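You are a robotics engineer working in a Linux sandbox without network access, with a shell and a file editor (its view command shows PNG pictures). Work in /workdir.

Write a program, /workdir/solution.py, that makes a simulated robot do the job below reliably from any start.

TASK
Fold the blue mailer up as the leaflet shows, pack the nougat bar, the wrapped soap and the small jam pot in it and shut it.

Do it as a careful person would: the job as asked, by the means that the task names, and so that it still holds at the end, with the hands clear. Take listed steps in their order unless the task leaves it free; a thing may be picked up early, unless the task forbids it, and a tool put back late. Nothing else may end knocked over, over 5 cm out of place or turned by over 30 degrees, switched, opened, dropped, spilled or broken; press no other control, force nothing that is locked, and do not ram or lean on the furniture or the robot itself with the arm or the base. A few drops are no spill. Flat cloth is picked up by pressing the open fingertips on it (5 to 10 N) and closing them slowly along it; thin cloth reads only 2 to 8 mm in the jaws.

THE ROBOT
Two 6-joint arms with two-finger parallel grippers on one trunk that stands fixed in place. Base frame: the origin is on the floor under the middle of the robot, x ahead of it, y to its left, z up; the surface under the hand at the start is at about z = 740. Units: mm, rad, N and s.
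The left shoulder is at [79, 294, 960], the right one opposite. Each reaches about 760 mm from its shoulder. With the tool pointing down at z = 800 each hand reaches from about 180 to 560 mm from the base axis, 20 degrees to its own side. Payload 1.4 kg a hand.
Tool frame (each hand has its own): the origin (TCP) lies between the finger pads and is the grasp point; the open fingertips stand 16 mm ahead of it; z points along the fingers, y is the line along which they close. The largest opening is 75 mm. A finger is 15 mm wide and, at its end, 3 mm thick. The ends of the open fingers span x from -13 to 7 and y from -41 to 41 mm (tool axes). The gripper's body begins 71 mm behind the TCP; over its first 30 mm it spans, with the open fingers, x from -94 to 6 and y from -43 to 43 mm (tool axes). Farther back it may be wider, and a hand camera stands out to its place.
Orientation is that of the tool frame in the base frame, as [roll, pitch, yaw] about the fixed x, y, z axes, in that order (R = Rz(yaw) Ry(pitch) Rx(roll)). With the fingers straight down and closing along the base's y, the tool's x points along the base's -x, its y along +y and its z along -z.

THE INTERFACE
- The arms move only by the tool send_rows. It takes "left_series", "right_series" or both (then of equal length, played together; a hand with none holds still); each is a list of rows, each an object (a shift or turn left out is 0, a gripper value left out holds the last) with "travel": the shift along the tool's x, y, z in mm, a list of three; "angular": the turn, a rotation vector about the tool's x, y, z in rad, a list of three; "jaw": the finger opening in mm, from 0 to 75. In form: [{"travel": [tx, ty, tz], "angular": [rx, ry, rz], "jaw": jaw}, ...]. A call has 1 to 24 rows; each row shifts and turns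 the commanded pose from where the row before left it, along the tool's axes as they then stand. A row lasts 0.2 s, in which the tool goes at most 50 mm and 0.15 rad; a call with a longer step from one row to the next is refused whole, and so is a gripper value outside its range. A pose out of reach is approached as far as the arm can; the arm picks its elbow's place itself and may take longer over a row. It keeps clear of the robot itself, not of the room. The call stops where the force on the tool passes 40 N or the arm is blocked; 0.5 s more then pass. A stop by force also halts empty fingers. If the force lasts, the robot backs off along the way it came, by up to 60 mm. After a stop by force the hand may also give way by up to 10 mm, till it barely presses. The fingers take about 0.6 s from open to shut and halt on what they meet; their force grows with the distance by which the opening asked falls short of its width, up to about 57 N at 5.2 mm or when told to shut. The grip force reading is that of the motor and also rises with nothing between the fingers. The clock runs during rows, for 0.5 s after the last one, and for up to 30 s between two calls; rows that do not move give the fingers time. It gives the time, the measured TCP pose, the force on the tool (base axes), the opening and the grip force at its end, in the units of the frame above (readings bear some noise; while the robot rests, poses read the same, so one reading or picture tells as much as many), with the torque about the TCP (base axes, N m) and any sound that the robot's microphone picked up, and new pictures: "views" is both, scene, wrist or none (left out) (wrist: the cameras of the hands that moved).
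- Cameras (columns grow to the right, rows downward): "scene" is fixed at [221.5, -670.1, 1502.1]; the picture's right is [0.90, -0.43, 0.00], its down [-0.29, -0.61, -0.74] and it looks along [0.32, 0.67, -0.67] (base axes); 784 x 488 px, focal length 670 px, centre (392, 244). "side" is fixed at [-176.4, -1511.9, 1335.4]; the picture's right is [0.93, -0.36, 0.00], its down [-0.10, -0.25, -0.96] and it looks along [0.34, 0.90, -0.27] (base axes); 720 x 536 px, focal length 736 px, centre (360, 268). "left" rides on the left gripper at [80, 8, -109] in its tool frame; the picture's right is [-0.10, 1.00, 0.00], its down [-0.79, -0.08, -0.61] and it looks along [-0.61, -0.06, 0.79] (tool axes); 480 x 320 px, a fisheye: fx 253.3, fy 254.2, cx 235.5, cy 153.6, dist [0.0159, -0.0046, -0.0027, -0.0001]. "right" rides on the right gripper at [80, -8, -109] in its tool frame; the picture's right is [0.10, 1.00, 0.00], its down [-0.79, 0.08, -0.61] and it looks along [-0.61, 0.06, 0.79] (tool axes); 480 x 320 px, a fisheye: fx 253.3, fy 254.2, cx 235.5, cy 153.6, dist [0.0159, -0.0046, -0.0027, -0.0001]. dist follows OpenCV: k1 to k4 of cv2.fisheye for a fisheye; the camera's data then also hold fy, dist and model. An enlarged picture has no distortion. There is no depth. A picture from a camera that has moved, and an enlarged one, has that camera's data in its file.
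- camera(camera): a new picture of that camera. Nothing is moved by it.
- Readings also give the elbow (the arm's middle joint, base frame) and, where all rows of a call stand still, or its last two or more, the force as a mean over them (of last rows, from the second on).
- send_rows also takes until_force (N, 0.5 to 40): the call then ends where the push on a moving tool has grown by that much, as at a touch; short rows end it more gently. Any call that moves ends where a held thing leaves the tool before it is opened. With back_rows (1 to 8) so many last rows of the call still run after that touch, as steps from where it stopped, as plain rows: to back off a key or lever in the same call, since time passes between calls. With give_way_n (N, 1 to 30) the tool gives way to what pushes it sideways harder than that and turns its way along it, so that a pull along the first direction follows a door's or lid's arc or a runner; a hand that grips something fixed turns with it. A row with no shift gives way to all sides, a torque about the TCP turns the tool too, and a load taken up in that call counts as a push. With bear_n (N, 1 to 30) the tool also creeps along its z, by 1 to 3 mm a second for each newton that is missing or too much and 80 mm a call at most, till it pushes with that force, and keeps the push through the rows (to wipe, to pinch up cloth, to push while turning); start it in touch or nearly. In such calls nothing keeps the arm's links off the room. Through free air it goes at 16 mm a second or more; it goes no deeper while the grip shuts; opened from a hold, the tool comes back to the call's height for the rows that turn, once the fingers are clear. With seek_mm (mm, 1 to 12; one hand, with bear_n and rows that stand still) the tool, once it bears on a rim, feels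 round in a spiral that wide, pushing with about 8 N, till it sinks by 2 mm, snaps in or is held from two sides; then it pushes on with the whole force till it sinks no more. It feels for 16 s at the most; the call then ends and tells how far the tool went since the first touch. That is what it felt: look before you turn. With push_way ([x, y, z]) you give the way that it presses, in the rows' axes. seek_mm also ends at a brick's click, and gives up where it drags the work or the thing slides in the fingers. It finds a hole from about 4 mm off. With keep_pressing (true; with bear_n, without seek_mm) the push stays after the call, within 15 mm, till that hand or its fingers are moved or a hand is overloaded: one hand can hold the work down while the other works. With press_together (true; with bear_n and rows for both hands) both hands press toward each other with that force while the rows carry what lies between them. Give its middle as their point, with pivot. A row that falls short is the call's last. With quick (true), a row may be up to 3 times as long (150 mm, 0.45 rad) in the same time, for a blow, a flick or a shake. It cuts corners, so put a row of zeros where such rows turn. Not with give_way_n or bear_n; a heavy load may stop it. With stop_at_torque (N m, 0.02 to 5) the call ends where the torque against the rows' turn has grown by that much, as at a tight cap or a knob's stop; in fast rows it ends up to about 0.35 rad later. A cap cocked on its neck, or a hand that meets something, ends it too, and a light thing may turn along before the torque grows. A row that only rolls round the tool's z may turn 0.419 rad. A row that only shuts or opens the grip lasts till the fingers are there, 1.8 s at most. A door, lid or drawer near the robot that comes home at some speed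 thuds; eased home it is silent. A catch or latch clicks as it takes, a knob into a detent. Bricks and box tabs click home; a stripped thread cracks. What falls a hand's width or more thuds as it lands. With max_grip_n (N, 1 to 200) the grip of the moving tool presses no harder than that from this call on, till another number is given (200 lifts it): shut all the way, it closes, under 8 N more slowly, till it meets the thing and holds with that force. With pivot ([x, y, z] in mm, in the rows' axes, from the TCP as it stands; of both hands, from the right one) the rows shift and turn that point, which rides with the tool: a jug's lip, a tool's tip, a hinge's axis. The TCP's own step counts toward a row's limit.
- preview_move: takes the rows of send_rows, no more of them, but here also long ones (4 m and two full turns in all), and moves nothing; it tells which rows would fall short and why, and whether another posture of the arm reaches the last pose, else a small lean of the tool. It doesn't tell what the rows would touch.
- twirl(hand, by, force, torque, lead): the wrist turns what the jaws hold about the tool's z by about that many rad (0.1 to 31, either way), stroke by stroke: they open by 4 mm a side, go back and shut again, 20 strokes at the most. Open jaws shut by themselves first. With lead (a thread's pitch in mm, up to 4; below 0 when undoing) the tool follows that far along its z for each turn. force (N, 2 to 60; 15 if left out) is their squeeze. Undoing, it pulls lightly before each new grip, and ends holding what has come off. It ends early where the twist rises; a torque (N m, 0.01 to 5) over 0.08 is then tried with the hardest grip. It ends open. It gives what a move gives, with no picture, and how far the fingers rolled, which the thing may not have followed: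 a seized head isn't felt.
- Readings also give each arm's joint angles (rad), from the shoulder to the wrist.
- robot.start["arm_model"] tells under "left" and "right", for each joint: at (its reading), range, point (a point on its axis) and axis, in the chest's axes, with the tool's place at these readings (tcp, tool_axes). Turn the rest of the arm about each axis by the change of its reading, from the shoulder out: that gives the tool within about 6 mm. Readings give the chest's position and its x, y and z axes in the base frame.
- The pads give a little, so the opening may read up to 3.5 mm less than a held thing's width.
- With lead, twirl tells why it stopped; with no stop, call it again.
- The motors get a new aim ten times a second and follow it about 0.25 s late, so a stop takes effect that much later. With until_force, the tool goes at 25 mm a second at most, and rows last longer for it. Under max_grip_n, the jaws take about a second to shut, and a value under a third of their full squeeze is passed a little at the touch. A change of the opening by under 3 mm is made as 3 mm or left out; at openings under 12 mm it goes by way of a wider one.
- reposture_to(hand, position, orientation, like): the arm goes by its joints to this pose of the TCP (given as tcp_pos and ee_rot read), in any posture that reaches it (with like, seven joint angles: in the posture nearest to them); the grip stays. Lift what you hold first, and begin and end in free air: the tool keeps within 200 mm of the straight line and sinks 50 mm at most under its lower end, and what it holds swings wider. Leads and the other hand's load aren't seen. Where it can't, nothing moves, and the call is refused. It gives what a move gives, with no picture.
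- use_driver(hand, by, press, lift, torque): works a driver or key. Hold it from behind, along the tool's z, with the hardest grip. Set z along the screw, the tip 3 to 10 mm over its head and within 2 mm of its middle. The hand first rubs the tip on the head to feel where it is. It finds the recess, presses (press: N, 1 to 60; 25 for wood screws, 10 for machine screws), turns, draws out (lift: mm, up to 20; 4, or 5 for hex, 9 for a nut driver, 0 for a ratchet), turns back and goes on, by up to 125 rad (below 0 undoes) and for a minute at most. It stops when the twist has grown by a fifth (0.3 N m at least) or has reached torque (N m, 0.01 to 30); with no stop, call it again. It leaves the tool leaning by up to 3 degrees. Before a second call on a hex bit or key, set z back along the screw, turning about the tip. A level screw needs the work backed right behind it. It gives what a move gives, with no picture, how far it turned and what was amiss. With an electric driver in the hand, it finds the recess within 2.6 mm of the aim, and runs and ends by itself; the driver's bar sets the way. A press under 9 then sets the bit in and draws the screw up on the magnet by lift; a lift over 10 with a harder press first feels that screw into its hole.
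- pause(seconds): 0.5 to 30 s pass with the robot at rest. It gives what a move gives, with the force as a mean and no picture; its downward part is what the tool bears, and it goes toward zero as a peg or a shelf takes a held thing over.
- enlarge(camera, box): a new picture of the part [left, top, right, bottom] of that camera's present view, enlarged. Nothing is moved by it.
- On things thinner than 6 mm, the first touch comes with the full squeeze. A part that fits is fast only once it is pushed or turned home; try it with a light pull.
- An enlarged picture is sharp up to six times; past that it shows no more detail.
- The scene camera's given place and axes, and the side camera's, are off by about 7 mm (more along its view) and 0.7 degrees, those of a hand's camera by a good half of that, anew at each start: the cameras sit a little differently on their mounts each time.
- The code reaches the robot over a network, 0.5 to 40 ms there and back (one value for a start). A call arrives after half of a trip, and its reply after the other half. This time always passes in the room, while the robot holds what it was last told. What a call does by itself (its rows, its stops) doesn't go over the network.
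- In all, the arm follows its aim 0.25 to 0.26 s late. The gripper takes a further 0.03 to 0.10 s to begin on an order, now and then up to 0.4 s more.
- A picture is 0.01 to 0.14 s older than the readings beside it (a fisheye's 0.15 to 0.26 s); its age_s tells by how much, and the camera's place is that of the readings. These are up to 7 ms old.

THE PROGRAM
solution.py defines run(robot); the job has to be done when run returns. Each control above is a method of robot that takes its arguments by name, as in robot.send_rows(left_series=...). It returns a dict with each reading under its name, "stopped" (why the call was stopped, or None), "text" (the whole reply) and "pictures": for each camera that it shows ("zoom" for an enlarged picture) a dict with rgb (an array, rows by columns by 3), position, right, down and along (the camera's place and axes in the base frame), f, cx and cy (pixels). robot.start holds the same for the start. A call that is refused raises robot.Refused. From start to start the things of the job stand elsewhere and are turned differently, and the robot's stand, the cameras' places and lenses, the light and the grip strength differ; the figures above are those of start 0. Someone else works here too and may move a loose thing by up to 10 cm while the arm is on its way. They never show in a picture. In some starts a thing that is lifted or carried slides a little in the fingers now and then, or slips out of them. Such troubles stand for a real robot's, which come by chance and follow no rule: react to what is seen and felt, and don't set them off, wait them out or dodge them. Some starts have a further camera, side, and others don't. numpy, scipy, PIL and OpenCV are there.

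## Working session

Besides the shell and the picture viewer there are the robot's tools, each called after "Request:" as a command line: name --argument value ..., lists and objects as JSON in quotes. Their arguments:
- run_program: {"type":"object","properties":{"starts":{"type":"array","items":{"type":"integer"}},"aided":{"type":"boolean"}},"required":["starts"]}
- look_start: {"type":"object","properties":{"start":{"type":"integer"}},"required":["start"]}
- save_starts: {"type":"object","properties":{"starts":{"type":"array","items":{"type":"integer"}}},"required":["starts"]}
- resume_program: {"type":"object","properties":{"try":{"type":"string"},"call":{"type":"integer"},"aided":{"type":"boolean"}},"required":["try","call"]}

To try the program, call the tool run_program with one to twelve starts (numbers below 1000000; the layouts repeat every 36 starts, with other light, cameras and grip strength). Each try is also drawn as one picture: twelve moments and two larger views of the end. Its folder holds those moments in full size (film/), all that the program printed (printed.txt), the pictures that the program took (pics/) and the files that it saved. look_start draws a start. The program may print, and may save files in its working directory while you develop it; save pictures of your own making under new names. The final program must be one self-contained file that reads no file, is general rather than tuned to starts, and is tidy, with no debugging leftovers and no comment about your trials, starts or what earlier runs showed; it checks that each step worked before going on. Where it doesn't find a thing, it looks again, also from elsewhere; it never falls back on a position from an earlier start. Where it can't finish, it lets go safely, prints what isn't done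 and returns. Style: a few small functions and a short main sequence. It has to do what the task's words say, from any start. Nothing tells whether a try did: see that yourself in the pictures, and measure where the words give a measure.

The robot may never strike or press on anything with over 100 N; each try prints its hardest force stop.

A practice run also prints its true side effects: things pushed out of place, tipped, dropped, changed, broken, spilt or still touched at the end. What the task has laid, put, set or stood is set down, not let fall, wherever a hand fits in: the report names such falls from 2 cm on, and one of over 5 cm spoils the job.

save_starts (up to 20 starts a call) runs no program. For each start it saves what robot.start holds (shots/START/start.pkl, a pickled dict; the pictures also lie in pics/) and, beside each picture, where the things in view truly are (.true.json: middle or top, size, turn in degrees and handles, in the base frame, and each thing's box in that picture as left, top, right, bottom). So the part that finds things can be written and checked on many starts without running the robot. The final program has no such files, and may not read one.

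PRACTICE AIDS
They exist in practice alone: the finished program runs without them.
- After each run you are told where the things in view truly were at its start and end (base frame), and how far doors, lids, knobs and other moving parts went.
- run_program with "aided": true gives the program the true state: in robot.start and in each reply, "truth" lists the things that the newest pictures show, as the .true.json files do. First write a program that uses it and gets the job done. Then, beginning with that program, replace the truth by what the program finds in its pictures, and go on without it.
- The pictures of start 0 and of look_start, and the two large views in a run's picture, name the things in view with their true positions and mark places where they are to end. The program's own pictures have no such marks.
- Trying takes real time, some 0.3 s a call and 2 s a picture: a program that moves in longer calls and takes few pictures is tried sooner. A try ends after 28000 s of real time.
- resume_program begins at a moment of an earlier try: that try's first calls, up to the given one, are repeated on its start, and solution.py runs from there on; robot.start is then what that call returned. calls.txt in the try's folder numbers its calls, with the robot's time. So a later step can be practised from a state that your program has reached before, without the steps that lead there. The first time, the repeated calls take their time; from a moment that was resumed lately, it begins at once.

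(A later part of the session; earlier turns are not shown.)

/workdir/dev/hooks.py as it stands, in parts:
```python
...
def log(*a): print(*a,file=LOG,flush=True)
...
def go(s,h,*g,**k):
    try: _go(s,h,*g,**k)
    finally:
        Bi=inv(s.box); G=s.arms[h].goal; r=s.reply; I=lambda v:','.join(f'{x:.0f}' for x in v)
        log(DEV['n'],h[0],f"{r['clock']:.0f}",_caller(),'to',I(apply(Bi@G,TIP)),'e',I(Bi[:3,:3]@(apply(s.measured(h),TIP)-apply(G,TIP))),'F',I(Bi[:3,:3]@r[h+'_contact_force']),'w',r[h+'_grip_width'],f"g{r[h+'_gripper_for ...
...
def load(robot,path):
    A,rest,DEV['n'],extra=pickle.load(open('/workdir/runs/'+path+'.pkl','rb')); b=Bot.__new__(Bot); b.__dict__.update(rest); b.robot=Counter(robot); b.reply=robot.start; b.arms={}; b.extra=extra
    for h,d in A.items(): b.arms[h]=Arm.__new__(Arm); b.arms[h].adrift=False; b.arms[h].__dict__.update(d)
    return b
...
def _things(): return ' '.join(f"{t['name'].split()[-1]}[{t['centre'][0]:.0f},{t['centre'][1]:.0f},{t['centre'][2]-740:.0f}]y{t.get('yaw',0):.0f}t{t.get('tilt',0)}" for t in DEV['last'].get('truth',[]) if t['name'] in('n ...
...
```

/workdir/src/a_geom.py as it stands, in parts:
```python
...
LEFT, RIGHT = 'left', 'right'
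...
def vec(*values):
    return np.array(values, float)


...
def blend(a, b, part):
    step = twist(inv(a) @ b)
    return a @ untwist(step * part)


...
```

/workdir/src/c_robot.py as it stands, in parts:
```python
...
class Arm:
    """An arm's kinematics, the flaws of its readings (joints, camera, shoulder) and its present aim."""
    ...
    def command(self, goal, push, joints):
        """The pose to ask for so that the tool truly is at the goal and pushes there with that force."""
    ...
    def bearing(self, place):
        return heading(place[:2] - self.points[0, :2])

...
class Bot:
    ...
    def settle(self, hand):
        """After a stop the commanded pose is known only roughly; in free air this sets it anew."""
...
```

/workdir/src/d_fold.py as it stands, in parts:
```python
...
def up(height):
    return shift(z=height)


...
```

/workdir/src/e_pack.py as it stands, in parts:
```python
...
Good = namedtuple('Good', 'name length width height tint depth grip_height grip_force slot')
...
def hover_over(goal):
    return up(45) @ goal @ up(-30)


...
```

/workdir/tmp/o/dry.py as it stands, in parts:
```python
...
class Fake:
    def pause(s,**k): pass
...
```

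```bash
cd /workdir; cat src/f_close.py src/g_main.py src/b_vision.py; cat dev/hooks.py; cat dev/mk.sh
```

```text
# ---------------------------------------------------------------- the lid

def wing_path(side):
    """One finger backs the lid while the other sweeps the wing round; gives poses and openings."""
    pitch, height = (15, 35) if side > 0 else (35, 45)
    lid, axes = panel('lid', back=90), rot(Z, -side * pitch) @ facing(-side * V, -U)
    way = ((-22, 150, 30), (-14, 114, 30), (20, 114, 44), (37, 104, 56), (40, 87, 58), (33, 68, 50), (21, 55, 36),
           (10, 49, 20), (4, 48, 9))
    return ([lid @ tool_at(axes, (117.7 + height, side * v, off), fingertip(np.sign(axes[2, 1]), width))
             for off, v, width in way], [width for *_, width in way])


def leave_wing(bot, hand):
    path, widths = wing_path(SIDE[hand])
    bot.move(hand, *path[-2:3:-1], shift(0, SIDE[hand] * 45) @ path[4], shift(0, SIDE[hand] * 70, 70) @ path[4],
             jaw=widths[-2:3:-1] + [widths[4]] * 2)
    bot.folds[hand + ' wing'] = 97


def squeeze_wing(bot, hand):
    """Overbends the wing so that it stays turned in; ends with wing and lid between the fingers."""
    path, widths = wing_path(SIDE[hand])
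    for _ in range(3):
        bot.move(hand, shift(-20, SIDE[hand] * 40, 50) @ path[0], jaw=widths[0], max_grip_n=200)
        bot.look(hand, {'lid': 2})
        bot.move(hand, path[0])
        bot.move(hand, *path[1:], jaw=widths[1:], step=15)
        if 4.3 < shut(bot, hand) < 9:
            bot.folds[hand + ' wing'] = 172
            return
        bot.move(hand, path[-1], path[-2], shift(0, SIDE[hand] * 110) @ path[-2], jaw=24, step=15)
    raise Stuck(f'the {hand} wing was not folded')


def on_tuck(lid, tuck, along, slant, width=None):
    """The near fingertip on the tuck flap and, unless the width is given, the far one on the lid."""
    frames = panel_frames({'back': 90, 'lid': lid, 'tuck': tuck})
    touch = apply(inv(frames['lid']) @ frames['tuck'], (227.5 + along, -20, -CARD / 2))
    width = width or (touch[2] + CARD / 2) / cos(slant)
    return frames['lid'] @ tool_at(rot(V, slant) @ facing(-U, -V), touch, fingertip(1, width)), width


def on_lid(lid, along, slant, width):
    return panel('lid', back=90, lid=lid) @ tool_at(rot(V, slant) @ facing(-U, -V), (117.7 + along, -20, -CARD / 2),
                                                    fingertip(-1, width))


def fold_tuck(bot):
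    """While the left hand holds the lid, the right pushes the tuck flap over and keeps it between its fingers."""
    start = on_tuck(0, -20, 40, -15, 46)[0]
    bot.move(RIGHT, shift(0, -110) @ start, start, jaw=46)
    for way, towards, force in ((((0, 43, -15), (20, 43, -15), (40, 43, -15)), 25, 7),
                                (((55, 43, -12), (70, 42, -10)), 60, 7), (((85, 39, -7), (100, 35, -3)), 90, 7)):
        bot.move(RIGHT, *[on_tuck(0, *stage, 46)[0] for stage in way], step=10,
                 push=-force * vec(cos(towards), 0, sin(towards)))
    held, width = on_tuck(0, 118, 33, 0)
    bot.move(RIGHT, on_tuck(0, 110, 34, 0, 38)[0], held, jaw=(38, width), push=-5 * Z)


def lower_lid(bot):
    """Brings the lid down with the tuck flap bent in, lets the flap go inside the front wall and presses home."""
    for way, push in ((((12, 10, 34), (25, 24, 36), (40, 39, 36)), -5 * Z), (((52, 40, 36), (59, 40, 36), (65, 40, 36)), (1, 0, -5))):
        poses, widths = zip(*[on_tuck(lid, 120, along, slant) for lid, slant, along in way])
        bot.move(RIGHT, *poses, jaw=widths, step=10, push=push, max_grip_n=10)
    way = (68, 55, 52), (74, 66, 62), (82, 75, 70), (90, 85, 70)
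    bot.move(RIGHT, *[on_lid(lid, 65, slant, width) for lid, slant, width in way], jaw=[w for *_, w in way], step=6,
             push=-7 * Z, max_grip_n=200)
    bot.folds.update({'lid': 88, 'tuck': 90})


def check_lid(bot):
    """Looks at the lid from the side, and presses it harder if it stands up."""
    home = on_lid(90, 65, 85, 70)
    for force in 12, 18, None:
        bot.move(RIGHT, up(70) @ home, tool_at(leaning(90, 10), (0, -150, 135)), step=20)
        if bot.look(RIGHT, {'lid': 8}) and bot.folds['lid'] > 82:
            return
        if force:
            bot.move(RIGHT, up(70) @ home, up(25) @ home)
            bot.move(RIGHT, home, home, step=5, push=-force * Z)
    raise Stuck('the lid is not seen to stay down')


def shut_mailer(bot):
    """Steps 6 and 7 of the leaflet."""
    bot.park(LEFT)
    bot.move(RIGHT, shift(-20, -20) @ astride(-1, 130), jaw=26)
    bot.look(RIGHT, {'lid': 2})
    hold_side(bot, RIGHT)
    carry(bot, RIGHT, on_table(bot.box[0, 3], -80, 0))
    squeeze_wing(bot, LEFT)
    release_side(bot, RIGHT, (-10, -90, 100))
    bot.go(LEFT, push=-8 * Z)
    squeeze_wing(bot, RIGHT)
    leave_wing(bot, RIGHT)
    fold_tuck(bot)
    leave_wing(bot, LEFT)
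    lower_lid(bot)
    check_lid(bot)


# ---------------------------------------------------------------- the job

def let_go(bot):
    """Opens both hands where they are, draws them out along the fingers and parks them."""
    for hand, arm in bot.arms.items():
        with suppress(Blocked):
            bot.go(hand, arm.goal, up(1) @ arm.goal, up(2) @ arm.goal, up(40) @ arm.goal @ up(-40),
                   jaw=min(75, bot.opening(hand) + 28), max_grip_n=200)
    for hand, arm in bot.arms.items():
        with suppress(Blocked):
            bot.go(hand, shift(0, 30 * SIDE[hand], max(0, TABLE + 170 - arm.goal[2, 3])) @ arm.goal)
            bot.park(hand)


def run(robot):
    bot = Bot(robot)
    steps = [(calibrate, 'finding the mailer'), (fold_tray, 'folding it'), (pack_goods, 'packing the goods'),
             (shut_mailer, 'shutting the lid')]
    try:
        while steps:
            steps[0][0](bot)
            steps.pop(0)
        print('The mailer is folded, packed and shut.')
    except (Stuck, robot.Refused) as trouble:
        print(f'Stopped: {trouble}. Not done:', ', '.join(name for _, name in steps))
    let_go(bot)
# ---------------------------------------------------------------- seeing the mailer

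def camera_pose(picture):
    return pose(np.stack([picture['right'], picture['down'], picture['along']], 1), picture['position'])


def project(picture, camera, points):
    x, y, z = np.moveaxis(apply(inv(camera), points), -1, 0)
    if picture.get('model') == 'fisheye':
        r = np.maximum(np.hypot(x, y), 1e-9)
        t = np.arctan2(r, z)
        scale = t * np.polyval([*picture['dist'][::-1], 1], t * t) / r
    else:
        scale = 1 / np.maximum(z, 1e-3)
    return np.stack([picture['cx'] + picture['f'] * x * scale,
                     picture['cy'] + picture.get('fy', picture['f']) * y * scale], -1)


def smooth(picture, sigma=.6):
    return cv2.GaussianBlur(picture['rgb'].astype('f4'), (0, 0), sigma)


def sample(image, pixels):
    pixels = np.asarray(pixels, 'f4') - .5
    return cv2.remap(image, pixels[..., 0], pixels[..., 1], cv2.INTER_LINEAR, borderMode=cv2.BORDER_REPLICATE)


def in_picture(image, pixels):
    return np.all((pixels > 2) & (pixels < vec(*image.shape[1::-1]) - 2), -1)


def blueness(colours):
    return (colours[..., 2] - colours[..., 0]) / (colours.sum(-1) + 30)


def plan_view(picture, camera, corner, shape, cell, height):
    """The picture laid on a level grid (rows along y, columns along x), and where it covers the grid."""
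    x, y = np.meshgrid(corner[0] + cell * np.arange(shape[1]), corner[1] + cell * np.arange(shape[0]))
    points = np.stack([x, y, np.full(shape, TABLE + height)], -1)
    pixels = project(picture, camera, points)
    rays = points - camera[:3, 3]
    seen = (rays @ camera[:3, 2] > .3 * norm(rays, axis=-1)) & in_picture(picture['rgb'], pixels)
    return sample(smooth(picture), pixels), seen


def find_blank(views, yaws):
    """The rough pose of the flat blank, by matching its silhouette with the blue in the pictures."""
    corner, cell = vec(-150, -850), 5
    evidence = np.zeros((300, 240), 'f4')
    for picture, camera in views:
        colours, seen = plan_view(picture, camera, corner, evidence.shape, cell, CARD)
        evidence += seen * ((blueness(colours) > .1) * 1. - (blueness(colours) < -.08))
    matches = []
    for yaw in yaws:
        shape = np.zeros((133, 133), 'u1')
        for *_, outline in PANELS.values():
            cv2.fillPoly(shape, [np.int32((outline @ rot(Z, yaw)[:2, :2].T / cell + 66) * 16)], 1, shift=4)
        template = np.float32(2. * shape - cv2.dilate(shape, np.ones((9, 9), 'u1')))
        _, score, _, place = cv2.minMaxLoc(cv2.matchTemplate(evidence, template, cv2.TM_CCORR))
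        matches.append((score / shape.sum(), *(corner + cell * (vec(*place) + 66)), yaw))
    score, *best = max(matches)
    return on_table(*best) if score > .15 else None


def follow_mailer(picture, camera, box, folds):
    """The level pose near box at which the mailer's silhouette covers the most blue and the least wood."""
    blue = blueness(smooth(picture)[2::4, 2::4])
    evidence, rim = (blue > .1) * 1. - (blue < -.08), on_panels(folds, EDGE_PANEL, EDGE_PLACE)

    def score(box):
        shape, pixels = np.zeros(evidence.shape, 'u1'), np.int32(project(picture, camera, apply(box, rim)) * 4)
        for index in range(len(PANELS)):
            cv2.fillPoly(shape, [pixels[EDGE_PANEL == index]], 1, shift=4)
        return evidence[shape > 0].sum()

    for step in 40, 40, 30, 20, 20, 15, 10, 10, 7, 5, 3:
        box = max((box @ pose(rot(Z, turn * step / 3), (u * step, v * step, 0))
                   for u in (0, -1, 1) for v in (0, -1, 1) for turn in (0, -1, 1)), key=score)
    return box


def first_hit(frames, eye, points):
    """For the ray from the eye to each point, the part of that way at which it first meets a panel."""
    nearest = np.full(len(points), np.inf)
    for name, frame in frames.items():
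        start = apply(inv(frame), eye)
        way = apply(inv(frame), points) - start
        part = -start[2] / (way[:, 2] + 1e-9)
        hit = (part > 0) & inside(PANELS[name][3], start + way * part[:, None])
        nearest = np.where(hit, np.minimum(nearest, part), nearest)
    return nearest


def on_panels(folds, owner, points):
    frames = np.array(list(panel_frames(folds).values()))[owner]
    return np.einsum('nij,nj->ni', frames[:, :3, :3], points) + frames[:, :3, 3]


def visible_edges(picture, view, folds):
    """The edge points at which a blue face is seen to end on its brown cut or on the background."""
    frames, eye = panel_frames(folds), view[:3, 3]
    ray = np.array([apply(inv(frame), eye) for frame in frames.values()])[EDGE_PANEL] - EDGE_PLACE
    distance = norm(ray, axis=1)
    points = EDGE_PLACE + np.sign(ray[:, 2:]) * Z * CARD / 2
    places = on_panels(folds, EDGE_PANEL, points)
    cut_pixels = CARD * (ray * EDGE_OUT).sum(1) / distance ** 2 * picture['f']
    alone = np.isinf(first_hit(frames, eye, on_panels(folds, EDGE_PANEL, points + 5 * EDGE_OUT)))
    return points, ((abs(ray[:, 2]) > .15 * distance) & (first_hit(frames, eye, places) > 1 - 1 / distance)
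                    & (alone | EDGE_CUT & (cut_pixels > 1.3)) & ((places - eye) @ view[:3, 2] > .4 * distance)
                    & in_picture(picture['rgb'], project(picture, view, places)))


def find_edges(image, pixels, outward, reach):
    """Along each outward line, the nearest clear change from blue to a warm colour."""
    offsets = np.arange(-reach - 2.5, reach + 2.51, .5)
    lines = pixels[:, None] + outward[:, None] * offsets[:, None]
    colours = sample(image, lines)
    blue, valid = blueness(colours), in_picture(image, lines)
    beyond = np.minimum(blue[:, 7:-3], blue[:, 10:])
    clear = (blue[:, :-10] > .07) & (beyond < np.minimum(.02, blue[:, :-10] - .12)) & valid[:, :-10] & valid[:, 10:]
    score = clear * np.minimum(blue[:, 3:-7] - blue[:, 7:-3], 1) * (1 - .6 * abs(offsets[5:-5]) / reach)
    best = score.argmax(1)
    level = np.take_along_axis(colours[..., 2] - colours[..., 0], best[:, None] + np.arange(11), 1)
    level = np.minimum.accumulate(level, 1)
    share = (level - level[:, -1:]) / (level[:, :1] - level[:, -1:] + 1e-6)
    return pixels + outward * (offsets[best] + .5 * (share.sum(1) - .5))[:, None], score.max(1) > .03


def fit_mailer(picture, view, folds, spread, loose, reaches=(18, 12, 8, 5, 3, 3)):
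    """Refines the camera's pose in the mailer's frame and the loose folds, by the edges in one picture.

    spread says how far the mailer's pose may be off (as a twist), loose the same for each fold.
    Gives the number of edge points that agree, the view, the folds and the view's information matrix.
    """
    image, names, x = smooth(picture), list(loose), np.zeros(6 + len(loose))

    def state(x):
        return view @ untwist(x), {**folds, **{n: folds.get(n, 0) + d for n, d in zip(names, x[6:])}}

    def pixels(x, owner, points):
        camera, angles = state(x)
        return project(picture, camera, on_panels(angles, owner, points))

    for reach in reaches:
        points, seen = visible_edges(picture, *state(x))
        owner, points, out = EDGE_PANEL[seen], points[seen], EDGE_OUT[seen]
        if len(points) < 25:
            return 0, view, folds, None
        here = pixels(x, owner, points)
        normal = (pixels(x, owner, points + np.cross(out, Z)) - here)[:, ::-1] * (1, -1)
        normal *= np.sign(((pixels(x, owner, points + out) - here) * normal).sum(1))[:, None]
        normal /= norm(normal, axis=1)[:, None] + 1e-9
        targets, found = find_edges(image, here, normal, reach)

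        def error(x):
            return ((pixels(x, owner, points) - targets) * normal).sum(1)[found]

        def prior(x):
            return np.r_[twist(view @ inv(state(x)[0])) / spread, x[6:] / vec(*loose.values())]

        for _ in range(3):
            weight = 1 / np.hypot(1, error(x) / max(.6, reach / 5)) ** 1.5
            x, information = least_squares(lambda x: np.r_[weight * error(x), 2 * prior(x)], x, 1)
    return (abs(error(x)) < 1).sum(), *state(x), information[:6, :6]


def find_tips(picture, camera, opening):
    """How far the fingertips, seen against the blue card, lie from their nominal places (tool axes)."""
    blue, found = blueness(smooth(picture, 1)), []
    tips = np.array([(5, s * (opening / 2 + 1.5), 13.6) for s in (-1, 1)])
    for column, row in project(picture, camera, tips).astype(int):
        left, top = max(0, column - 55), max(0, row - 55)
        window = blue[top:row + 75, left:column + 55]
        dull = window < .55 * np.median(window[:12])
        if not dull.any():
            return None
        brown = cv2.dilate(np.uint8(window < np.median(window[dull]) - .13), np.ones((5, 5), 'u1'))
        grey = np.uint8(dull & (brown == 0))
        labels = cv2.connectedComponents(cv2.morphologyEx(grey, cv2.MORPH_OPEN, np.ones((3, 3), 'u1')))[1]
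        if not labels[-1].any():
            return None
        rows, columns = np.nonzero(labels == np.bincount(labels[-1])[1:].argmax() + 1)
        found.append((left + columns[rows < rows.min() + 5].mean() + .5, top + rows.min()))

    def error(x):
        return (project(picture, camera, tips + x) - found).ravel()

    offset = least_squares(error, np.zeros(3), 3)[0]
    return offset if abs(error(offset)).max() < 4.5 and norm(offset) < 22 else None



# ======================= dev hooks
import pickle,sys,traceback
np.set_printoptions(precision=1,suppress=True,linewidth=200)
LOG=open('log.txt','w'); DEV={'n':0,'k':0,'truth':{}}
def log(*a): print(*a,file=LOG,flush=True)
def _short(n): return ''.join(w[0] for w in n.split()[2:])
def truth(r):
    for t in r.get('truth',[]):
        DEV['truth'][t['name']]=t
        if t['name'] in('nougat bar','wrapped soap','small jam pot') and not DEV.get('packing'):
            o=DEV.setdefault('at',{}).setdefault(t['name'],t['centre'])
            if norm(np.subtract(o,t['centre']))>3: log('   MOVED',DEV['n'],t['name'],o,t['centre']); DEV['at'][t['name']]=t['centre']
    T=r.get('truth',[])
    return ' '.join(f"{_short(t['name'])}={t['now']:.{DEV.get('digits',0)}f}" for t in T if 'now' in t and abs(t['now'])>3.5 and (not 87.5<t['now']<92 or t['name'].endswith(DEV.get('always',('back wall','front wall')))))+' '+' '.join(f"[{t['centre'][0]:.0f},{t['centre'][1]:.0f},{t['centre'][2]-741:.0f}] y{(t['yaw']+270)%360-180:.0f} t{t['tilt']}" for t in T if t['name']=='blue mailer')
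class Counter:
    def __init__(s,r): s.r=r; s.start=r.start; s.Refused=r.Refused
    def __getattr__(s,k):
        def f(**kw):
            DEV['n']+=1; r=getattr(s.r,k)(**kw); DEV['last']=r
            if k=='send_rows':
                x=[l for l in r['text'].split('\n') if any(w in l for w in('heard','stopped','out of reach'))]
                if x: log('   TEXT',DEV['n'],' | '.join(x)[:150])
            return r
        return f
def _caller():
    f=sys._getframe(2)
    while f.f_code.co_name in("move","go","park","shut","sink","creep","<listcomp>"): f=f.f_back
    return f.f_code.co_name
_go=Bot.go
def go(s,h,*g,**k):
    try: _go(s,h,*g,**k)
    finally:
        Bi=inv(s.box); G=s.arms[h].goal; r=s.reply; I=lambda v:','.join(f'{x:.0f}' for x in v)
        log(DEV['n'],h[0],f"{r['clock']:.0f}",_caller(),'to',I(apply(Bi@G,TIP)),'e',I(Bi[:3,:3]@(apply(s.measured(h),TIP)-apply(G,TIP))),'F',I(Bi[:3,:3]@r[h+'_contact_force']),'w',r[h+'_grip_width'],f"g{r[h+'_gripper_force']:.0f}",'|',(_things() if DEV.get('packing') and _caller() in('pack','drag','pack_goods','take_hold','back_off') else truth(r)))
Bot.go=go
_photo=Bot.photograph
def photograph(s,h): DEV['pic']=_photo(s,h); return DEV['pic']
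Bot.photograph=photograph
def overlay(pic,view,folds,k=2):
    im=cv2.resize(pic['rgb'][...,::-1],None,fx=k,fy=k,interpolation=cv2.INTER_CUBIC); im=np.uint8(255*(im/255)**.75)
    P,seen=visible_edges(pic,view,folds)
    for u,v in project(pic,view,on_panels(folds,EDGE_PANEL[seen],P[seen]))*k: cv2.circle(im,(int(u),int(v)),1,(0,255,0),-1)
    return im
_fit=fit_mailer
def fit_mailer(*a,**k):
    r=_fit(*a,**k); DEV.setdefault('fits',[]).append(r[0]); return r
_look=Bot.look
def look(s,h,loose={},*a,**k):
    box,folds=s.box,dict(s.folds); DEV['fits']=[]; ok=_look(s,h,loose,*a,**k); pic,cam=DEV['pic']; DEV['k']+=1; T=DEV['last'].get('truth',[])
    cv2.imwrite(f"s{DEV['k']:03d}.png",overlay(pic,inv(s.box)@cam,s.folds)); pickle.dump((pic,cam,box,folds,loose,a,k,T),open(f"look{DEV['k']:03d}.pkl",'wb'))
    tr={t['name'][12:].replace(' wall','').replace('lid wing','wing').replace(' flap',''):t['now'] for t in T if 'now' in t}
    log('  LOOK',DEV['k'],h[0],_caller(),f"n={max(DEV['fits'])}/{visible_edges(pic,inv(s.box)@cam,s.folds)[1].sum()}",'d',twist(inv(box)@s.box).round(0),f'box {s.box[0,3]:.0f},{s.box[1,3]:.0f},{heading(s.box[:,0]):.1f}',' '.join(f"{_short('a b '+n)}={s.folds.get(n,0):.1f}({tr.get(n,'?')})" for n in loose),'|',truth(DEV['last']).split('[')[-1] if T else '')
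    return ok
Bot.look=look
_solve=solve_flaws
def solve_flaws(b,sights): r=_solve(b,sights); log('  cal',len(sights),round(r.max(initial=0),1)); return r
def save(b,name,**extra):
    pickle.dump(({h:a.__dict__ for h,a in b.arms.items()},{k:v for k,v in b.__dict__.items() if k not in('robot','reply','arms')},DEV['n'],extra),open(name+'.pkl','wb')); log('SAVED',name,'at call',DEV['n'])
def load(robot,path):
    A,rest,DEV['n'],extra=pickle.load(open('/workdir/runs/'+path+'.pkl','rb')); b=Bot.__new__(Bot); b.__dict__.update(rest); b.robot=Counter(robot); b.reply=robot.start; b.arms={}; b.extra=extra
    for h,d in A.items(): b.arms[h]=Arm.__new__(Arm); b.arms[h].adrift=False; b.arms[h].__dict__.update(d)
    return b
def snap(b,cam='side',half=170,at=(0,0,60)):
    cams=DEV.setdefault('cams',{})
    if cam not in cams:
        try: cams[cam]=b.robot.camera(camera=cam)['pictures'][cam]
        except Exception: DEV['n']-=1; return snap(b,'scene',half,at)
    c=cams[cam]; P=apply(b.box,at); u,v=project(c,camera_pose(c),P); k=half*c['f']/norm(P-c['position']); H,W=c['rgb'].shape[:2]
    r=b.robot.enlarge(camera=cam,box=[max(0,int(u-k*W/H)),max(0,int(v-k)),min(W,int(u+k*W/H)),min(H,int(v+k))])
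    DEV['k']+=1; cv2.imwrite(f"s{DEV['k']:03d}.png",r['pictures']['zoom']['rgb'][...,::-1]); log('   SNAP',DEV['k'],truth(r))
def _stage(name):
    f=globals()[name]
    def g(b,*a,**k):
        if name.startswith(('pack','drag','shut','fold_tuck','lower')): DEV['packing']=1
        save(b,'_'.join([name]+[x for x in a if isinstance(x,str)]).replace(' ','_')+(a[0].name[:4] if a and isinstance(a[0],Good) else ''),args=[tuple(x) if isinstance(x,Good) else x for x in a])
        try: return f(b,*a,**k)
        except Exception as e:
            if not getattr(e,'seen',0): e.seen=1; log('FAIL',repr(e) if isinstance(e,Stuck) else traceback.format_exc())
            raise
    globals()[name]=g
for _n in('take_front_wall','crease_walls','lay_down','fold_ears','stroke_back_wall','right_walls','drag','raise_side','press_tabs','pack_goods','pack','shut_mailer','fold_tuck','lower_lid'):
    if _n in globals(): _stage(_n)
def _things(): return ' '.join(f"{t['name'].split()[-1]}[{t['centre'][0]:.0f},{t['centre'][1]:.0f},{t['centre'][2]-740:.0f}]y{t.get('yaw',0):.0f}t{t.get('tilt',0)}" for t in DEV['last'].get('truth',[]) if t['name'] in('nougat bar','wrapped soap','small jam pot'))
_fg=find_good
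def find_good(sight,good,middles):
    r=_fg(sight,good,middles); log('  GOOD',good.name,f'{r[0]:.2f}',None if r[1] is None else (r[1][:2,3].round(0),round(heading(r[1][:,0]))),'|',_things()); return r
_let_go=let_go
def let_go(b):
    log('END',_things()); snap(b,'scene',190); snap(b); _let_go(b)
_run=run
def whole(robot):
    try: _run(Counter(robot))
    except Exception: log('CRASH',traceback.format_exc())
cd /workdir; cat src/[a-g]_*.py dev/hooks.py - > solution.py
```

```bash
cd /workdir; ls runs/086_start227 | head -50; sed -n 272,284p runs/086_start227/calls.txt | cut -c1-400; cat runs/086_start227/printed.txt | tail; for s in 220 221 226; do echo $s; grep -B1 -A2 "passed its limit" runs/086_start$s/log.txt | cut -c1-200; done
```

```text
calls.txt
crease_walls.pkl
dragsoap.pkl
film
film.png
fold_ears_left.pkl
fold_ears_right.pkl
lay_down.pkl
log.txt
look001.pkl
look002.pkl
look003.pkl
look004.pkl
look005.pkl
look006.pkl
look007.pkl
look008.pkl
look009.pkl
look010.pkl
look011.pkl
look012.pkl
look013.pkl
look014.pkl
pack_goods.pkl
packjam .pkl
packnoug.pkl
pics
press_tabs_left.pkl
press_tabs_right.pkl
printed.txt
raise_side_left.pkl
raise_side_right.pkl
right_walls.pkl
s001.png
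s002.png
s003.png
s004.png
s005.png
s006.png
s007.png
s008.png
s009.png
s010.png
s011.png
s012.png
s013.png
s014.png
s015.png
s016.png
solution.py
272 416.9 s send_rows
273 420.3 s send_rows
274 422.9 s send_rows
275 423.9 s pause
276 423.9 s camera
277 426.2 s send_rows
278 427.7 s pause
279 428.6 s send_rows
280 428.7 s camera
281 428.7 s enlarge
282 428.7 s camera
283 428.7 s enlarge
284 430.4 s send_rows
Stopped: the left hand met something. Not done: packing the goods, shutting the lid
220
83 r 104 pry_front to -82,-25,-0 e -3,0,-4 F -3,1,28 w 66.6 g10 | fw=14 [440,-287,0] y-25 t0
   TEXT 84 stopped in row 10 (right hand): the force on the tool passed its limit at 40 N (the readings are from after the stop); the commanded pose is now the m
84 r 107 pry_front to -83,-27,15 e 0,0,0 F 1,1,2 w 58.5 g0 | fw=43 [439,-289,1] y-25 t0
85 r 108 take_front_wall to -83,-27,15 e -6,0,3 F -4,0,7 w 74.6 g0 | fw=18 [441,-290,1] y-25 t0
221
89 r 113 pry_front to -83,-25,4 e 0,1,1 F 0,-0,3 w 71.7 g0 |  [447,-144,1] y14 t0
   TEXT 90 stopped in row 3 (right hand): the force on the tool passed its limit at 40 N (the readings are from after the stop); the commanded pose is now the me
90 r 114 pry_front to -84,-25,0 e 0,0,0 F 1,-0,3 w 71.5 g0 |  [447,-144,0] y14 t0
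91 r 115 take_front_wall to -84,-25,0 e -1,0,0 F 3,1,2 w 74.5 g0 |  [448,-144,0] y14 t0
--
106 r 136 pry_front to -83,-25,4 e 0,1,2 F -1,-1,2 w 71.8 g0 |  [446,-144,1] y14 t0
   TEXT 107 stopped in row 2 (right hand): the force on the tool passed its limit at 40 N (the readings are from after the stop); the commanded pose is now the me
107 r 137 pry_front to -84,-24,0 e 0,0,0 F 1,0,3 w 71.8 g0 | fw=4 [446,-144,1] y14 t0
108 r 138 take_front_wall to -84,-24,0 e -1,-0,-0 F -2,-1,2 w 74.8 g0 | fw=4 [447,-144,1] y14 t0
226
89 r 114 pry_front to -82,-25,-0 e -1,0,-4 F -4,-0,28 w 67.8 g12 | fw=12 [437,-317,0] y-38 t0
   TEXT 90 stopped in row 7 (right hand): the force on the tool passed its limit at 40 N (the readings are from after the stop); the commanded pose is now the me
90 r 115 pry_front to -84,-28,10 e 0,0,0 F -3,-2,2 w 62.5 g0 | fw=13 [439,-319,1] y-38 t0
91 r 116 take_front_wall to -84,-28,10 e -3,1,1 F -3,2,6 w 74.8 g0 | fw=13 [439,-319,1] y-38 t0
```

```bash
cd /workdir; cp -r src old/src086; cat > tmp/p1.py <<'E'
import glob,pickle
exec(''.join(open(f).read() for f in sorted(glob.glob('src/[a-g]_*.py'))))
np.set_printoptions(precision=2,suppress=True,linewidth=200)
A,rest,n,extra=pickle.load(open('runs/086_start227/dragsoap.pkl','rb'))
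arm=Arm.__new__(Arm); arm.__dict__.update(A['left'])
good,start,end=extra['args']
print(start,end)
j=vec(-np.radians(arm.bearing(start[:3,3])), 1, 1.2, .5, 1.57, 0)
for g in [hover_over(start), up(23)@start@up(-12), start, end]:
    asked,j,miss=arm.command(g,np.zeros(3),j); print(j,miss,np.degrees(np.arccos(-g[2,2])))
print(arm.limits)
E
python3 tmp/p1.py; grep -h "take_hold to" runs/08[146]_*/log.txt runs/08[0-9]_*/log.txt | awk '{split($8,e,","); if (e[3]>8||e[3]<-8||e[1]>8||e[1]<-8) print}' | cut -c1-160 | sort -u
```

```text
[[ -0.8    0.03   0.6  656.18]
 [  0.02   1.    -0.02  69.15]
 [ -0.6    0.    -0.8  760.88]
 [  0.     0.     0.     1.  ]] [[ -0.64   0.6    0.48 395.34]
 [  0.48   0.8   -0.36  48.5 ]
 [ -0.6    0.    -0.8  760.88]
 [  0.     0.     0.     1.  ]]
[0.44 1.14 0.72 0.57 1.82 0.33] 0.010948269419150563 37.0
[0.44 1.25 0.63 0.54 1.82 0.32] 0.009208421023568886 37.0
[0.43 1.37 0.53 0.52 1.81 0.31] 0.028276505693367867 37.0
[ 0.68  0.53  2.23 -0.37  1.6   0.01] 0.0018094100150138472 37.0
[[-2.58  3.02]
 [-1.54  2.06]
 [ 0.42  3.05]
 [-1.54  1.54]
 [ 0.03  3.11]
 [-2.06  2.06]]
277 l 426 take_hold to 47,373,7 e 18,5,35 F -6,-3,30 w 74.2 g0 | bar[405,-186,11]y140t0 soap[675,66,10]y96t0 pot[372,-218,18]y173t0
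292 l 457 take_hold to 96,351,5 e 6,3,23 F -12,5,22 w 74.8 g0 | bar[713,8,8]y112t0 soap[437,-155,13]y140t0 pot[377,-216,18]y99t0
310 l 485 take_hold to 96,351,5 e 4,2,18 F -10,1,15 w 74.8 g0 | bar[713,8,8]y112t0 soap[437,-155,13]y140t0 pot[377,-216,18]y99t0
322 l 504 take_hold to 95,354,5 e 9,5,25 F -9,3,20 w 74.8 g0 | bar[713,8,8]y112t0 soap[437,-155,13]y140t0 pot[377,-216,18]y99t0
337 l 527 take_hold to 96,353,5 e 14,7,41 F -11,9,31 w 74.8 g0 | bar[713,8,8]y112t0 soap[437,-155,13]y140t0 pot[377,-216,18]y99t0
355 l 554 take_hold to 96,351,5 e 16,5,37 F -7,9,26 w 74.8 g0 | bar[713,8,8]y112t0 soap[437,-155,13]y140t0 pot[377,-216,18]y99t0
367 l 574 take_hold to 95,354,5 e 7,4,22 F -10,2,17 w 74.8 g0 | bar[713,8,8]y112t0 soap[437,-155,13]y140t0 pot[377,-216,18]y99t0
382 l 596 take_hold to 96,353,5 e 3,2,15 F -9,1,14 w 75.0 g0 | bar[713,8,8]y112t0 soap[437,-155,13]y140t0 pot[377,-216,18]y99t0
400 l 624 take_hold to 97,350,5 e 11,5,31 F -8,5,20 w 74.8 g0 | bar[713,8,8]y112t0 soap[437,-155,13]y140t0 pot[377,-216,18]y99t0
412 l 643 take_hold to 96,353,5 e 3,2,16 F -11,2,15 w 74.8 g0 | bar[713,8,8]y112t0 soap[437,-155,13]y140t0 pot[377,-216,18]y99t0
427 l 666 take_hold to 96,353,5 e 8,4,23 F -10,3,18 w 74.8 g0 | bar[713,8,8]y112t0 soap[437,-155,13]y140t0 pot[377,-216,18]y99t0
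445 l 693 take_hold to 96,350,5 e 4,2,15 F -12,1,13 w 74.8 g0 | bar[713,8,8]y112t0 soap[437,-155,13]y140t0 pot[377,-216,18]y99t0
```

```bash
cd /workdir; sh dev/mk.sh <<'E'
def run(robot):
    bot=load(robot,'086_start227/dragsoap'); DEV['packing']=1
    good,start,end=bot.extra['args']; good=Good(*good)
    def show(tag):
        r=bot.reply
        log(tag,f"{r['clock']:.1f}",np.round(r['left_joint angles'],2).tolist(),np.round(r['left_tcp_pos']),np.round(r['left_contact_force']),r['stopped'],_things())
    show('start')
    for step in 12,4:
        try:
            bot.go(LEFT, up(23) @ start @ up(-12), start, jaw=75, step=step)
        except Blocked: pass
        show('down'); log(bot.reply['text'][:600])
        for k in range(6):
            bot.reply=bot.robot.pause(seconds=.5); show('pause')
        try: bot.go(LEFT, hover_over(start), step=15)
        except Blocked: pass
        show('up')
        bot.settle(LEFT)
    for k in range(1,9):
        try: bot.go(LEFT, blend(hover_over(start),start,k/8))
        except Blocked: pass
        show(f'part{k}')
E
```

```text
(no output)
```

Request:
resume_program --try "086_start227" --call 276 --aided true

```text
start 227: the program crashed; ended at 424 s after 0 calls; force stops 0; side effects: none; picture: runs/087_start227/film.png
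truly, at the start (base frame, mm): blue mailer middle [442.0, -174.0, 741.0], turned -101.0 degrees; nougat bar middle [494.0, 120.0, 748.0], turned 67.0 degrees; blue mailer inside top [446.0, -175.0, 743.0], turned -101.0 degrees; wrapped soap middle [675.0, 66.0, 750.0], turned 96.0 degrees; small jam pot middle [560.0, 26.0, 755.0], turned -177.0 degrees; blue mailer front wall middle [357.0, -158.0, 741.0], turned to 0.0 degrees (shut 90.0, open 0.0); blue mailer right front ear middle [336.0, -272.0, 741.0], turned to -0.0 degrees (shut 90.0, open 0.0); blue mailer right outer wall middle [419.0, -296.0, 741.0], turned to -0.0 degrees (shut 90.0, open 0.0); blue mailer right wall top middle [413.0, -330.0, 741.0], turned to 0.0 degrees (shut 90.0, open 0.0); blue mailer right inner wall middle [406.0, -362.0, 741.0], turned to 0.0 degrees (shut 90.0, open 0.0); blue mailer back wall middle [528.0, -191.0, 741.0], turned to -0.0 degrees (shut 90.0, open 0.0); blue mailer left front ear middle [379.0, -46.0, 741.0], turned to -0.0 degrees (shut 90.0, open 0.0); blue mailer right back ear middle [505.0, -303.0, 741.0], turned to 0.0 degrees (shut 90.0, open 0.0); blue mailer left outer wall middle [465.0, -53.0, 741.0], turned to -0.0 degrees (shut 90.0, open 0.0); blue mailer left inner wall middle [477.0, 13.0, 741.0], turned to 0.0 degrees (shut 90.0, open 0.0); blue mailer left wall top middle [471.0, -19.0, 741.0], turned to 0.0 degrees (shut 90.0, open 0.0)
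truly, at the end (base frame, mm): blue mailer middle [399.0, -185.0, 741.0], turned -130.0 degrees; nougat bar middle [405.0, -186.0, 751.0], turned 140.0 degrees; blue mailer inside top [403.0, -188.0, 743.0], turned -130.0 degrees; wrapped soap middle [675.0, 66.0, 750.0], turned 96.0 degrees; small jam pot middle [372.0, -218.0, 758.0], turned 173.0 degrees; blue mailer right lid wing middle [377.0, -303.0, 858.0], turned to 0.3 degrees (shut 90.0, open 0.0); blue mailer right wall top middle [342.0, -254.0, 803.0], turned to 80.9 degrees (shut 90.0, open 0.0); blue mailer tuck flap middle [445.0, -223.0, 939.0], turned to 0.4 degrees (shut 90.0, open 0.0); blue mailer right back ear middle [366.0, -275.0, 771.0], turned to 89.5 degrees (shut 90.0, open 0.0); blue mailer right outer wall middle [339.0, -257.0, 772.0], turned to 89.6 degrees (shut 90.0, open 0.0); blue mailer right inner wall middle [344.0, -252.0, 774.0], turned to 98.3 degrees (shut 90.0, open 0.0); blue mailer left lid wing middle [511.0, -143.0, 858.0], turned to 0.0 degrees (shut 90.0, open 0.0); blue mailer lid middle [444.0, -223.0, 857.0], turned to -0.1 degrees (shut 90.0, open 0.0); blue mailer right front ear middle [317.0, -234.0, 771.0], turned to 89.5 degrees (shut 90.0, open 0.0); mailer leaflet middle [834.0, -135.0, 873.0], turned -92.0 degrees; blue mailer left wall top middle [457.0, -116.0, 803.0], turned to 82.4 degrees (shut 90.0, open 0.0)
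truly, parts that move: blue mailer front wall turns from 90 (shut) to 0 (open) degrees: 0 at the start, 0 to 137.8 on the way, 89.2 at the end; blue mailer right front ear turns from 90 (shut) to 0 (open) degrees: -0 at the start, -2.4 to 171.2 on the way, 89.5 at the end; blue mailer right outer wall turns from 90 (shut) to 0 (open) degrees: -0 at the start, -1 to 90.4 on the way, 89.6 at the end; blue mailer right wall top turns from 90 (shut) to 0 (open) degrees: 0 at the start, 0 to 98 on the way, 80.9 at the end; blue mailer right inner wall turns from 90 (shut) to 0 (open) degrees: 0 at the start, 0 to 108.8 on the way, 98.3 at the end; blue mailer back wall turns from 90 (shut) to 0 (open) degrees: -0 at the start, -1.7 to 92.4 on the way, 89.1 at the end; blue mailer left front ear turns from 90 (shut) to 0 (open) degrees: -0 at the start, -2.3 to 166.8 on the way, 89.5 at the end; blue mailer right back ear turns from 90 (shut) to 0 (open) degrees: 0 at the start, -1.3 to 172 on the way, 89.5 at the end
Traceback (most recent call last):
  File "solution.py", line 1576, in run
    show('start')
    ~~~~^^^^^^^^^
  File "solution.py", line 1575, in show
    log(tag,f"{r['clock']:.1f}",np.round(r['left_joint angles'],2).tolist(),np.round(r['left_tcp_pos']),np.round(r['left_contact_force']),r['stopped'],_things())
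                                                                                                                                                       ~~~~~~~^^
  File "solution.py", line 1559, in _things
    def _things(): return ' '.join(f"{t['name'].split()[-1]}[{t['centre'][0]:.0f},{t['centre'][1]:.0f},{t['centre'][2]-740:.0f}]y{t.get('yaw',0):.0f}t{t.get('tilt',0)}" for t in DEV['last'].get('truth',[]) if t['name'] in('nougat bar','wrapped soap','small jam pot'))
                                                                                                                                                                                  ~~~^^^^^^^^
KeyError: 'last'
```

```bash
cd /workdir; sed -i "s/DEV\['last'\].get('truth',\[\]) if t\['name'\] in('nougat/DEV.get('last',{}).get('truth',[]) if t['name'] in('nougat/" dev/hooks.py solution.py; sed -i "s/,r\['stopped'\],_things())/,r.get('stopped'),_things())/" solution.py; grep -c "DEV.get('last'" solution.py
```

```text
1
```

Request:
resume_program --try "086_start227" --call 276 --aided true

```text
start 227: the program ran to its end; ended at 452 s after 24 calls; force stops 2, the hardest at 40 N; side effects: none; picture: runs/088_start227/film.png
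truly, at the start (base frame, mm): blue mailer middle [442.0, -174.0, 741.0], turned -101.0 degrees; nougat bar middle [494.0, 120.0, 748.0], turned 67.0 degrees; blue mailer inside top [446.0, -175.0, 743.0], turned -101.0 degrees; wrapped soap middle [675.0, 66.0, 750.0], turned 96.0 degrees; small jam pot middle [560.0, 26.0, 755.0], turned -177.0 degrees; blue mailer front wall middle [357.0, -158.0, 741.0], turned to 0.0 degrees (shut 90.0, open 0.0); blue mailer right front ear middle [336.0, -272.0, 741.0], turned to -0.0 degrees (shut 90.0, open 0.0); blue mailer right outer wall middle [419.0, -296.0, 741.0], turned to -0.0 degrees (shut 90.0, open 0.0); blue mailer right wall top middle [413.0, -330.0, 741.0], turned to 0.0 degrees (shut 90.0, open 0.0); blue mailer right inner wall middle [406.0, -362.0, 741.0], turned to 0.0 degrees (shut 90.0, open 0.0); blue mailer back wall middle [528.0, -191.0, 741.0], turned to -0.0 degrees (shut 90.0, open 0.0); blue mailer left front ear middle [379.0, -46.0, 741.0], turned to -0.0 degrees (shut 90.0, open 0.0); blue mailer right back ear middle [505.0, -303.0, 741.0], turned to 0.0 degrees (shut 90.0, open 0.0); blue mailer left outer wall middle [465.0, -53.0, 741.0], turned to -0.0 degrees (shut 90.0, open 0.0); blue mailer left inner wall middle [477.0, 13.0, 741.0], turned to 0.0 degrees (shut 90.0, open 0.0); blue mailer left wall top middle [471.0, -19.0, 741.0], turned to 0.0 degrees (shut 90.0, open 0.0)
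truly, at the end (base frame, mm): blue mailer middle [399.0, -185.0, 741.0], turned -130.0 degrees; nougat bar middle [405.0, -186.0, 751.0], turned 140.0 degrees; blue mailer inside top [403.0, -188.0, 743.0], turned -130.0 degrees; wrapped soap middle [675.0, 66.0, 750.0], turned 96.0 degrees; small jam pot middle [372.0, -218.0, 758.0], turned 173.0 degrees; blue mailer right lid wing middle [377.0, -303.0, 858.0], turned to 0.3 degrees (shut 90.0, open 0.0); blue mailer right wall top middle [342.0, -254.0, 803.0], turned to 80.9 degrees (shut 90.0, open 0.0); blue mailer tuck flap middle [445.0, -223.0, 939.0], turned to 0.4 degrees (shut 90.0, open 0.0); blue mailer right outer wall middle [339.0, -257.0, 772.0], turned to 89.6 degrees (shut 90.0, open 0.0); blue mailer right inner wall middle [344.0, -252.0, 774.0], turned to 98.3 degrees (shut 90.0, open 0.0); blue mailer lid middle [444.0, -223.0, 857.0], turned to -0.1 degrees (shut 90.0, open 0.0); blue mailer left outer wall middle [459.0, -114.0, 772.0], turned to 89.6 degrees (shut 90.0, open 0.0); blue mailer left back ear middle [482.0, -137.0, 771.0], turned to 89.5 degrees (shut 90.0, open 0.0); blue mailer left lid wing middle [511.0, -143.0, 858.0], turned to 0.0 degrees (shut 90.0, open 0.0); mailer leaflet middle [834.0, -135.0, 873.0], turned -92.0 degrees; blue mailer left wall top middle [457.0, -116.0, 803.0], turned to 82.4 degrees (shut 90.0, open 0.0)
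truly, parts that move: blue mailer front wall turns from 90 (shut) to 0 (open) degrees: 0 at the start, 0 to 0 on the way, 0 at the end; blue mailer right front ear turns from 90 (shut) to 0 (open) degrees: -0 at the start, -0 to -0 on the way, -0 at the end; blue mailer right outer wall turns from 90 (shut) to 0 (open) degrees: -0 at the start, -0 to 89.6 on the way, 89.6 at the end; blue mailer right wall top turns from 90 (shut) to 0 (open) degrees: 0 at the start, 0 to 80.9 on the way, 80.9 at the end; blue mailer right inner wall turns from 90 (shut) to 0 (open) degrees: 0 at the start, 0 to 98.3 on the way, 98.3 at the end; blue mailer back wall turns from 90 (shut) to 0 (open) degrees: -0 at the start, -0 to -0 on the way, -0 at the end; blue mailer left front ear turns from 90 (shut) to 0 (open) degrees: -0 at the start, -0 to 89.5 on the way, 89.5 at the end; blue mailer right back ear turns from 90 (shut) to 0 (open) degrees: 0 at the start, 0 to 0 on the way, 0 at the end
```

```bash
cd /workdir; cut -c1-260 runs/088_start227/log.txt | sed 's/bar\[.*soap/soap/; s/pot\[.*//'
```

```text
start 423.9 [0.48, 1.11, 0.0, 0.83, 0.46, 1.96, 0.46] [648.  45. 850.] [-7.  5. -1.] None 
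277 l 426 run to 47,373,7 e 16,4,33 F -8,-2,29 w 74.1 g0 | rwt=81 riw=98 lwt=82 liw=97 [399,-185,0] y-40 t0
down 425.7 [0.43, 1.35, 0.0, 0.46, 0.53, 1.81, 0.31] [680.  44. 817.] [-7.  3. 29.] None soap[675,66,10]y96t0 
clock: 425.7
left_tcp_pos: [680.4, 44.0, 817.3]
left_ee_rot: [-3.053, 0.815, -3.12]
left_contact_force: [-7.2, 3.3, 28.6]
left_wrist_torque: [-0.55, 0.88, -0.51]
left_grip_width: 74.1
left_gripper_force: 0.0
left_joint angles: [0.431, 1.354, 0.0, 0.463, 0.534, 1.808, 0.314]
left_elbow: [312.0, 183.7, 1017.0]
right_tcp_pos: [297.7, -399.6, 965.0]
right_ee_rot: [-3.11, 0.181, 2.84]
right_contact_force: [0.0, 0.5, -0.1]
right_wrist_torque: [0.0, 0.02, -0.04]
right_grip_width: 27.6
right_gripper_force: 0.0
right_joint angles: [-0.374, -0.058, 0.0, 1.925, 1.089, 1.59, -0.07]
right_elbow: [65.2, -30
pause 426.7 [0.43, 1.38, 0.0, 0.48, 0.53, 1.81, 0.31] [676.  47. 799.] [-7.  2. 12.] None soap[675,66,10]y96t0 
pause 427.4 [0.43, 1.37, 0.0, 0.52, 0.52, 1.81, 0.31] [669.  50. 787.] [10. -5. -1.] stopped (left hand): the force on the tool passed its limit at 40 N (the readings are from after the stop); the commanded pose is now the measured one bar[405,-186,11]y140t0 s
pause 428.4 [0.43, 1.37, 0.0, 0.52, 0.52, 1.81, 0.31] [669.  50. 786.] [ 9. -4. -1.] None soap[675,66,10]y96t0 
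pause 429.4 [0.43, 1.37, 0.0, 0.52, 0.52, 1.81, 0.31] [669.  50. 786.] [ 9. -4. -1.] None soap[675,66,10]y96t0 
pause 430.4 [0.43, 1.37, 0.0, 0.52, 0.52, 1.81, 0.31] [669.  50. 786.] [ 8. -4. -2.] None soap[675,66,10]y96t0 
pause 431.4 [0.43, 1.37, 0.0, 0.52, 0.52, 1.81, 0.31] [669.  50. 786.] [ 7. -2. -1.] None soap[675,66,10]y96t0 
284 l 433 run to 32,362,76 e 0,0,4 F 13,4,0 w 74.5 g0 | rwt=81 riw=98 lwt=82 [399,-185,0] y-40 t0
up 433.0 [0.44, 1.13, 0.0, 0.71, 0.57, 1.81, 0.32] [648.  52. 856.] [12. -6.  0.] None soap[675,66,10]y96t0 
285 l 437 run to 47,373,7 e 6,3,10 F -10,-3,3 w 74.5 g0 | rwt=81 riw=98 lwt=82 [399,-185,0] y-40 t0
down 437.4 [0.43, 1.36, 0.0, 0.51, 0.52, 1.81, 0.32] [673.  49. 794.] [-10.   4.   3.] None soap[675,66,10]y96t0 
clock: 437.4
left_tcp_pos: [673.2, 48.7, 794.5]
left_ee_rot: [-3.074, 0.777, -3.131]
left_contact_force: [-10.1, 4.2, 2.6]
left_wrist_torque: [-0.02, -0.07, 0.05]
left_grip_width: 74.5
left_gripper_force: 0.1
left_joint angles: [0.428, 1.365, 0.0, 0.51, 0.518, 1.808, 0.316]
left_elbow: [313.0, 184.1, 1014.0]
right_tcp_pos: [298.0, -399.9, 965.2]
right_ee_rot: [-3.11, 0.183, 2.838]
right_contact_force: [-0.7, 0.2, -0.3]
right_wrist_torque: [0.02, -0.01, -0.02]
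right_grip_width: 27.6
right_gripper_force: 0.1
right_joint angles: [-0.374, -0.056, 0.0, 1.923, 1.089, 1.59, -0.07]
right_elbow: [65.2,
pause 438.4 [0.43, 1.37, 0.0, 0.52, 0.52, 1.81, 0.32] [670.  50. 790.] [-27.  13.   1.] None soap[675,66,10]y96t0 
pause 439.4 [0.43, 1.37, 0.0, 0.52, 0.52, 1.81, 0.32] [670.  50. 790.] [-27.  12.  -1.] None soap[675,66,10]y96t0 
pause 440.4 [0.43, 1.37, 0.0, 0.52, 0.52, 1.81, 0.32] [670.  50. 790.] [-26.  13.   0.] None soap[675,66,10]y96t0 
pause 441.4 [0.43, 1.37, 0.0, 0.52, 0.52, 1.81, 0.32] [670.  50. 790.] [-25.  12.  -0.] None soap[675,66,10]y96t0 
pause 442.4 [0.43, 1.37, 0.0, 0.52, 0.52, 1.81, 0.32] [670.  50. 790.] [-26.  13.  -0.] None soap[675,66,10]y96t0 
pause 443.4 [0.43, 1.37, 0.0, 0.52, 0.52, 1.81, 0.32] [670.  50. 789.] [-26.  11.   0.] None soap[675,66,10]y96t0 
292 l 445 run to 32,362,76 e 2,1,5 F 2,2,1 w 74.5 g0 | rwt=81 riw=98 lwt=82 [399,-185,0] y-40 t0
up 444.9 [0.44, 1.16, 0.0, 0.66, 0.6, 1.81, 0.32] [650.  51. 857.] [ 3. -0.  1.] None soap[675,66,10]y96t0 
293 l 446 run to 34,363,67 e 5,2,10 F -0,-1,2 w 74.5 g0 | rwt=81 riw=98 lwt=82 [399,-185,0] y-40 t0
part1 445.6 [0.44, 1.17, 0.0, 0.67, 0.57, 1.81, 0.32] [655.  50. 853.] [-1. -1.  2.] None soap[675,66,10]y96t0 
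294 l 446 run to 36,365,59 e 3,1,6 F 12,4,-2 w 74.5 g0 | rwt=81 riw=98 lwt=82 [399,-185,0] y-40 t0
part2 446.5 [0.44, 1.19, 0.0, 0.67, 0.56, 1.81, 0.32] [656.  50. 841.] [12. -5. -2.] None soap[675,66,10]y96t0 
295 l 447 run to 37,366,50 e 4,-0,7 F -4,-1,1 w 74.5 g0 | rwt=81 riw=98 lwt=82 [399,-185,0] y-40 t0
part3 447.2 [0.44, 1.21, 0.0, 0.65, 0.55, 1.81, 0.32] [658.  49. 834.] [-4.  2.  1.] None soap[675,66,10]y96t0 
296 l 448 run to 39,367,41 e 5,0,8 F -1,-1,-1 w 74.5 g0 | rwt=81 riw=98 lwt=82 [399,-185,0] y-40 t0
part4 447.9 [0.44, 1.24, 0.0, 0.63, 0.54, 1.81, 0.32] [661.  48. 826.] [-2.  0. -1.] None soap[675,66,10]y96t0 
297 l 449 run to 41,369,33 e 7,1,8 F -12,-4,-0 w 74.5 g0 | rwt=81 riw=98 lwt=82 [399,-185,0] y-40 t0
part5 448.6 [0.44, 1.28, 0.0, 0.59, 0.54, 1.81, 0.32] [665.  47. 818.] [-12.   4.  -0.] None soap[675,66,10]y96t0 
298 l 449 run to 43,370,24 e 6,-0,8 F -12,-2,1 w 74.5 g0 | rwt=81 riw=98 lwt=82 [399,-185,0] y-40 t0
part6 449.4 [0.44, 1.31, 0.0, 0.56, 0.54, 1.81, 0.32] [666.  47. 809.] [-11.   6.   1.] None soap[675,66,10]y96t0 
299 l 450 run to 45,372,16 e 5,-1,9 F -8,-3,0 w 74.5 g0 | rwt=81 riw=98 lwt=82 [399,-185,0] y-40 t0
part7 450.1 [0.44, 1.33, 0.0, 0.54, 0.53, 1.81, 0.32] [668.  47. 801.] [-8.  3.  0.] None soap[675,66,10]y96t0 
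   TEXT 300 stopped in row 1 (left hand): the force on the tool passed its limit at 40 N (the readings are from after the stop); the commanded pose is now the mea
300 l 452 run to 45,372,4 e 0,0,0 F 1,-0,-5 w 74.5 g0 | rwt=81 riw=98 lwt=82 [399,-185,0] y-40 t0
part8 451.6 [0.43, 1.37, 0.0, 0.53, 0.53, 1.81, 0.32] [665.  50. 781.] [ 1. -1. -5.] stopped in row 1 (left hand): the force on the tool passed its limit at 40 N (the readings are from after the stop); the commanded pose is now the measured one bar[405,-186,11
```

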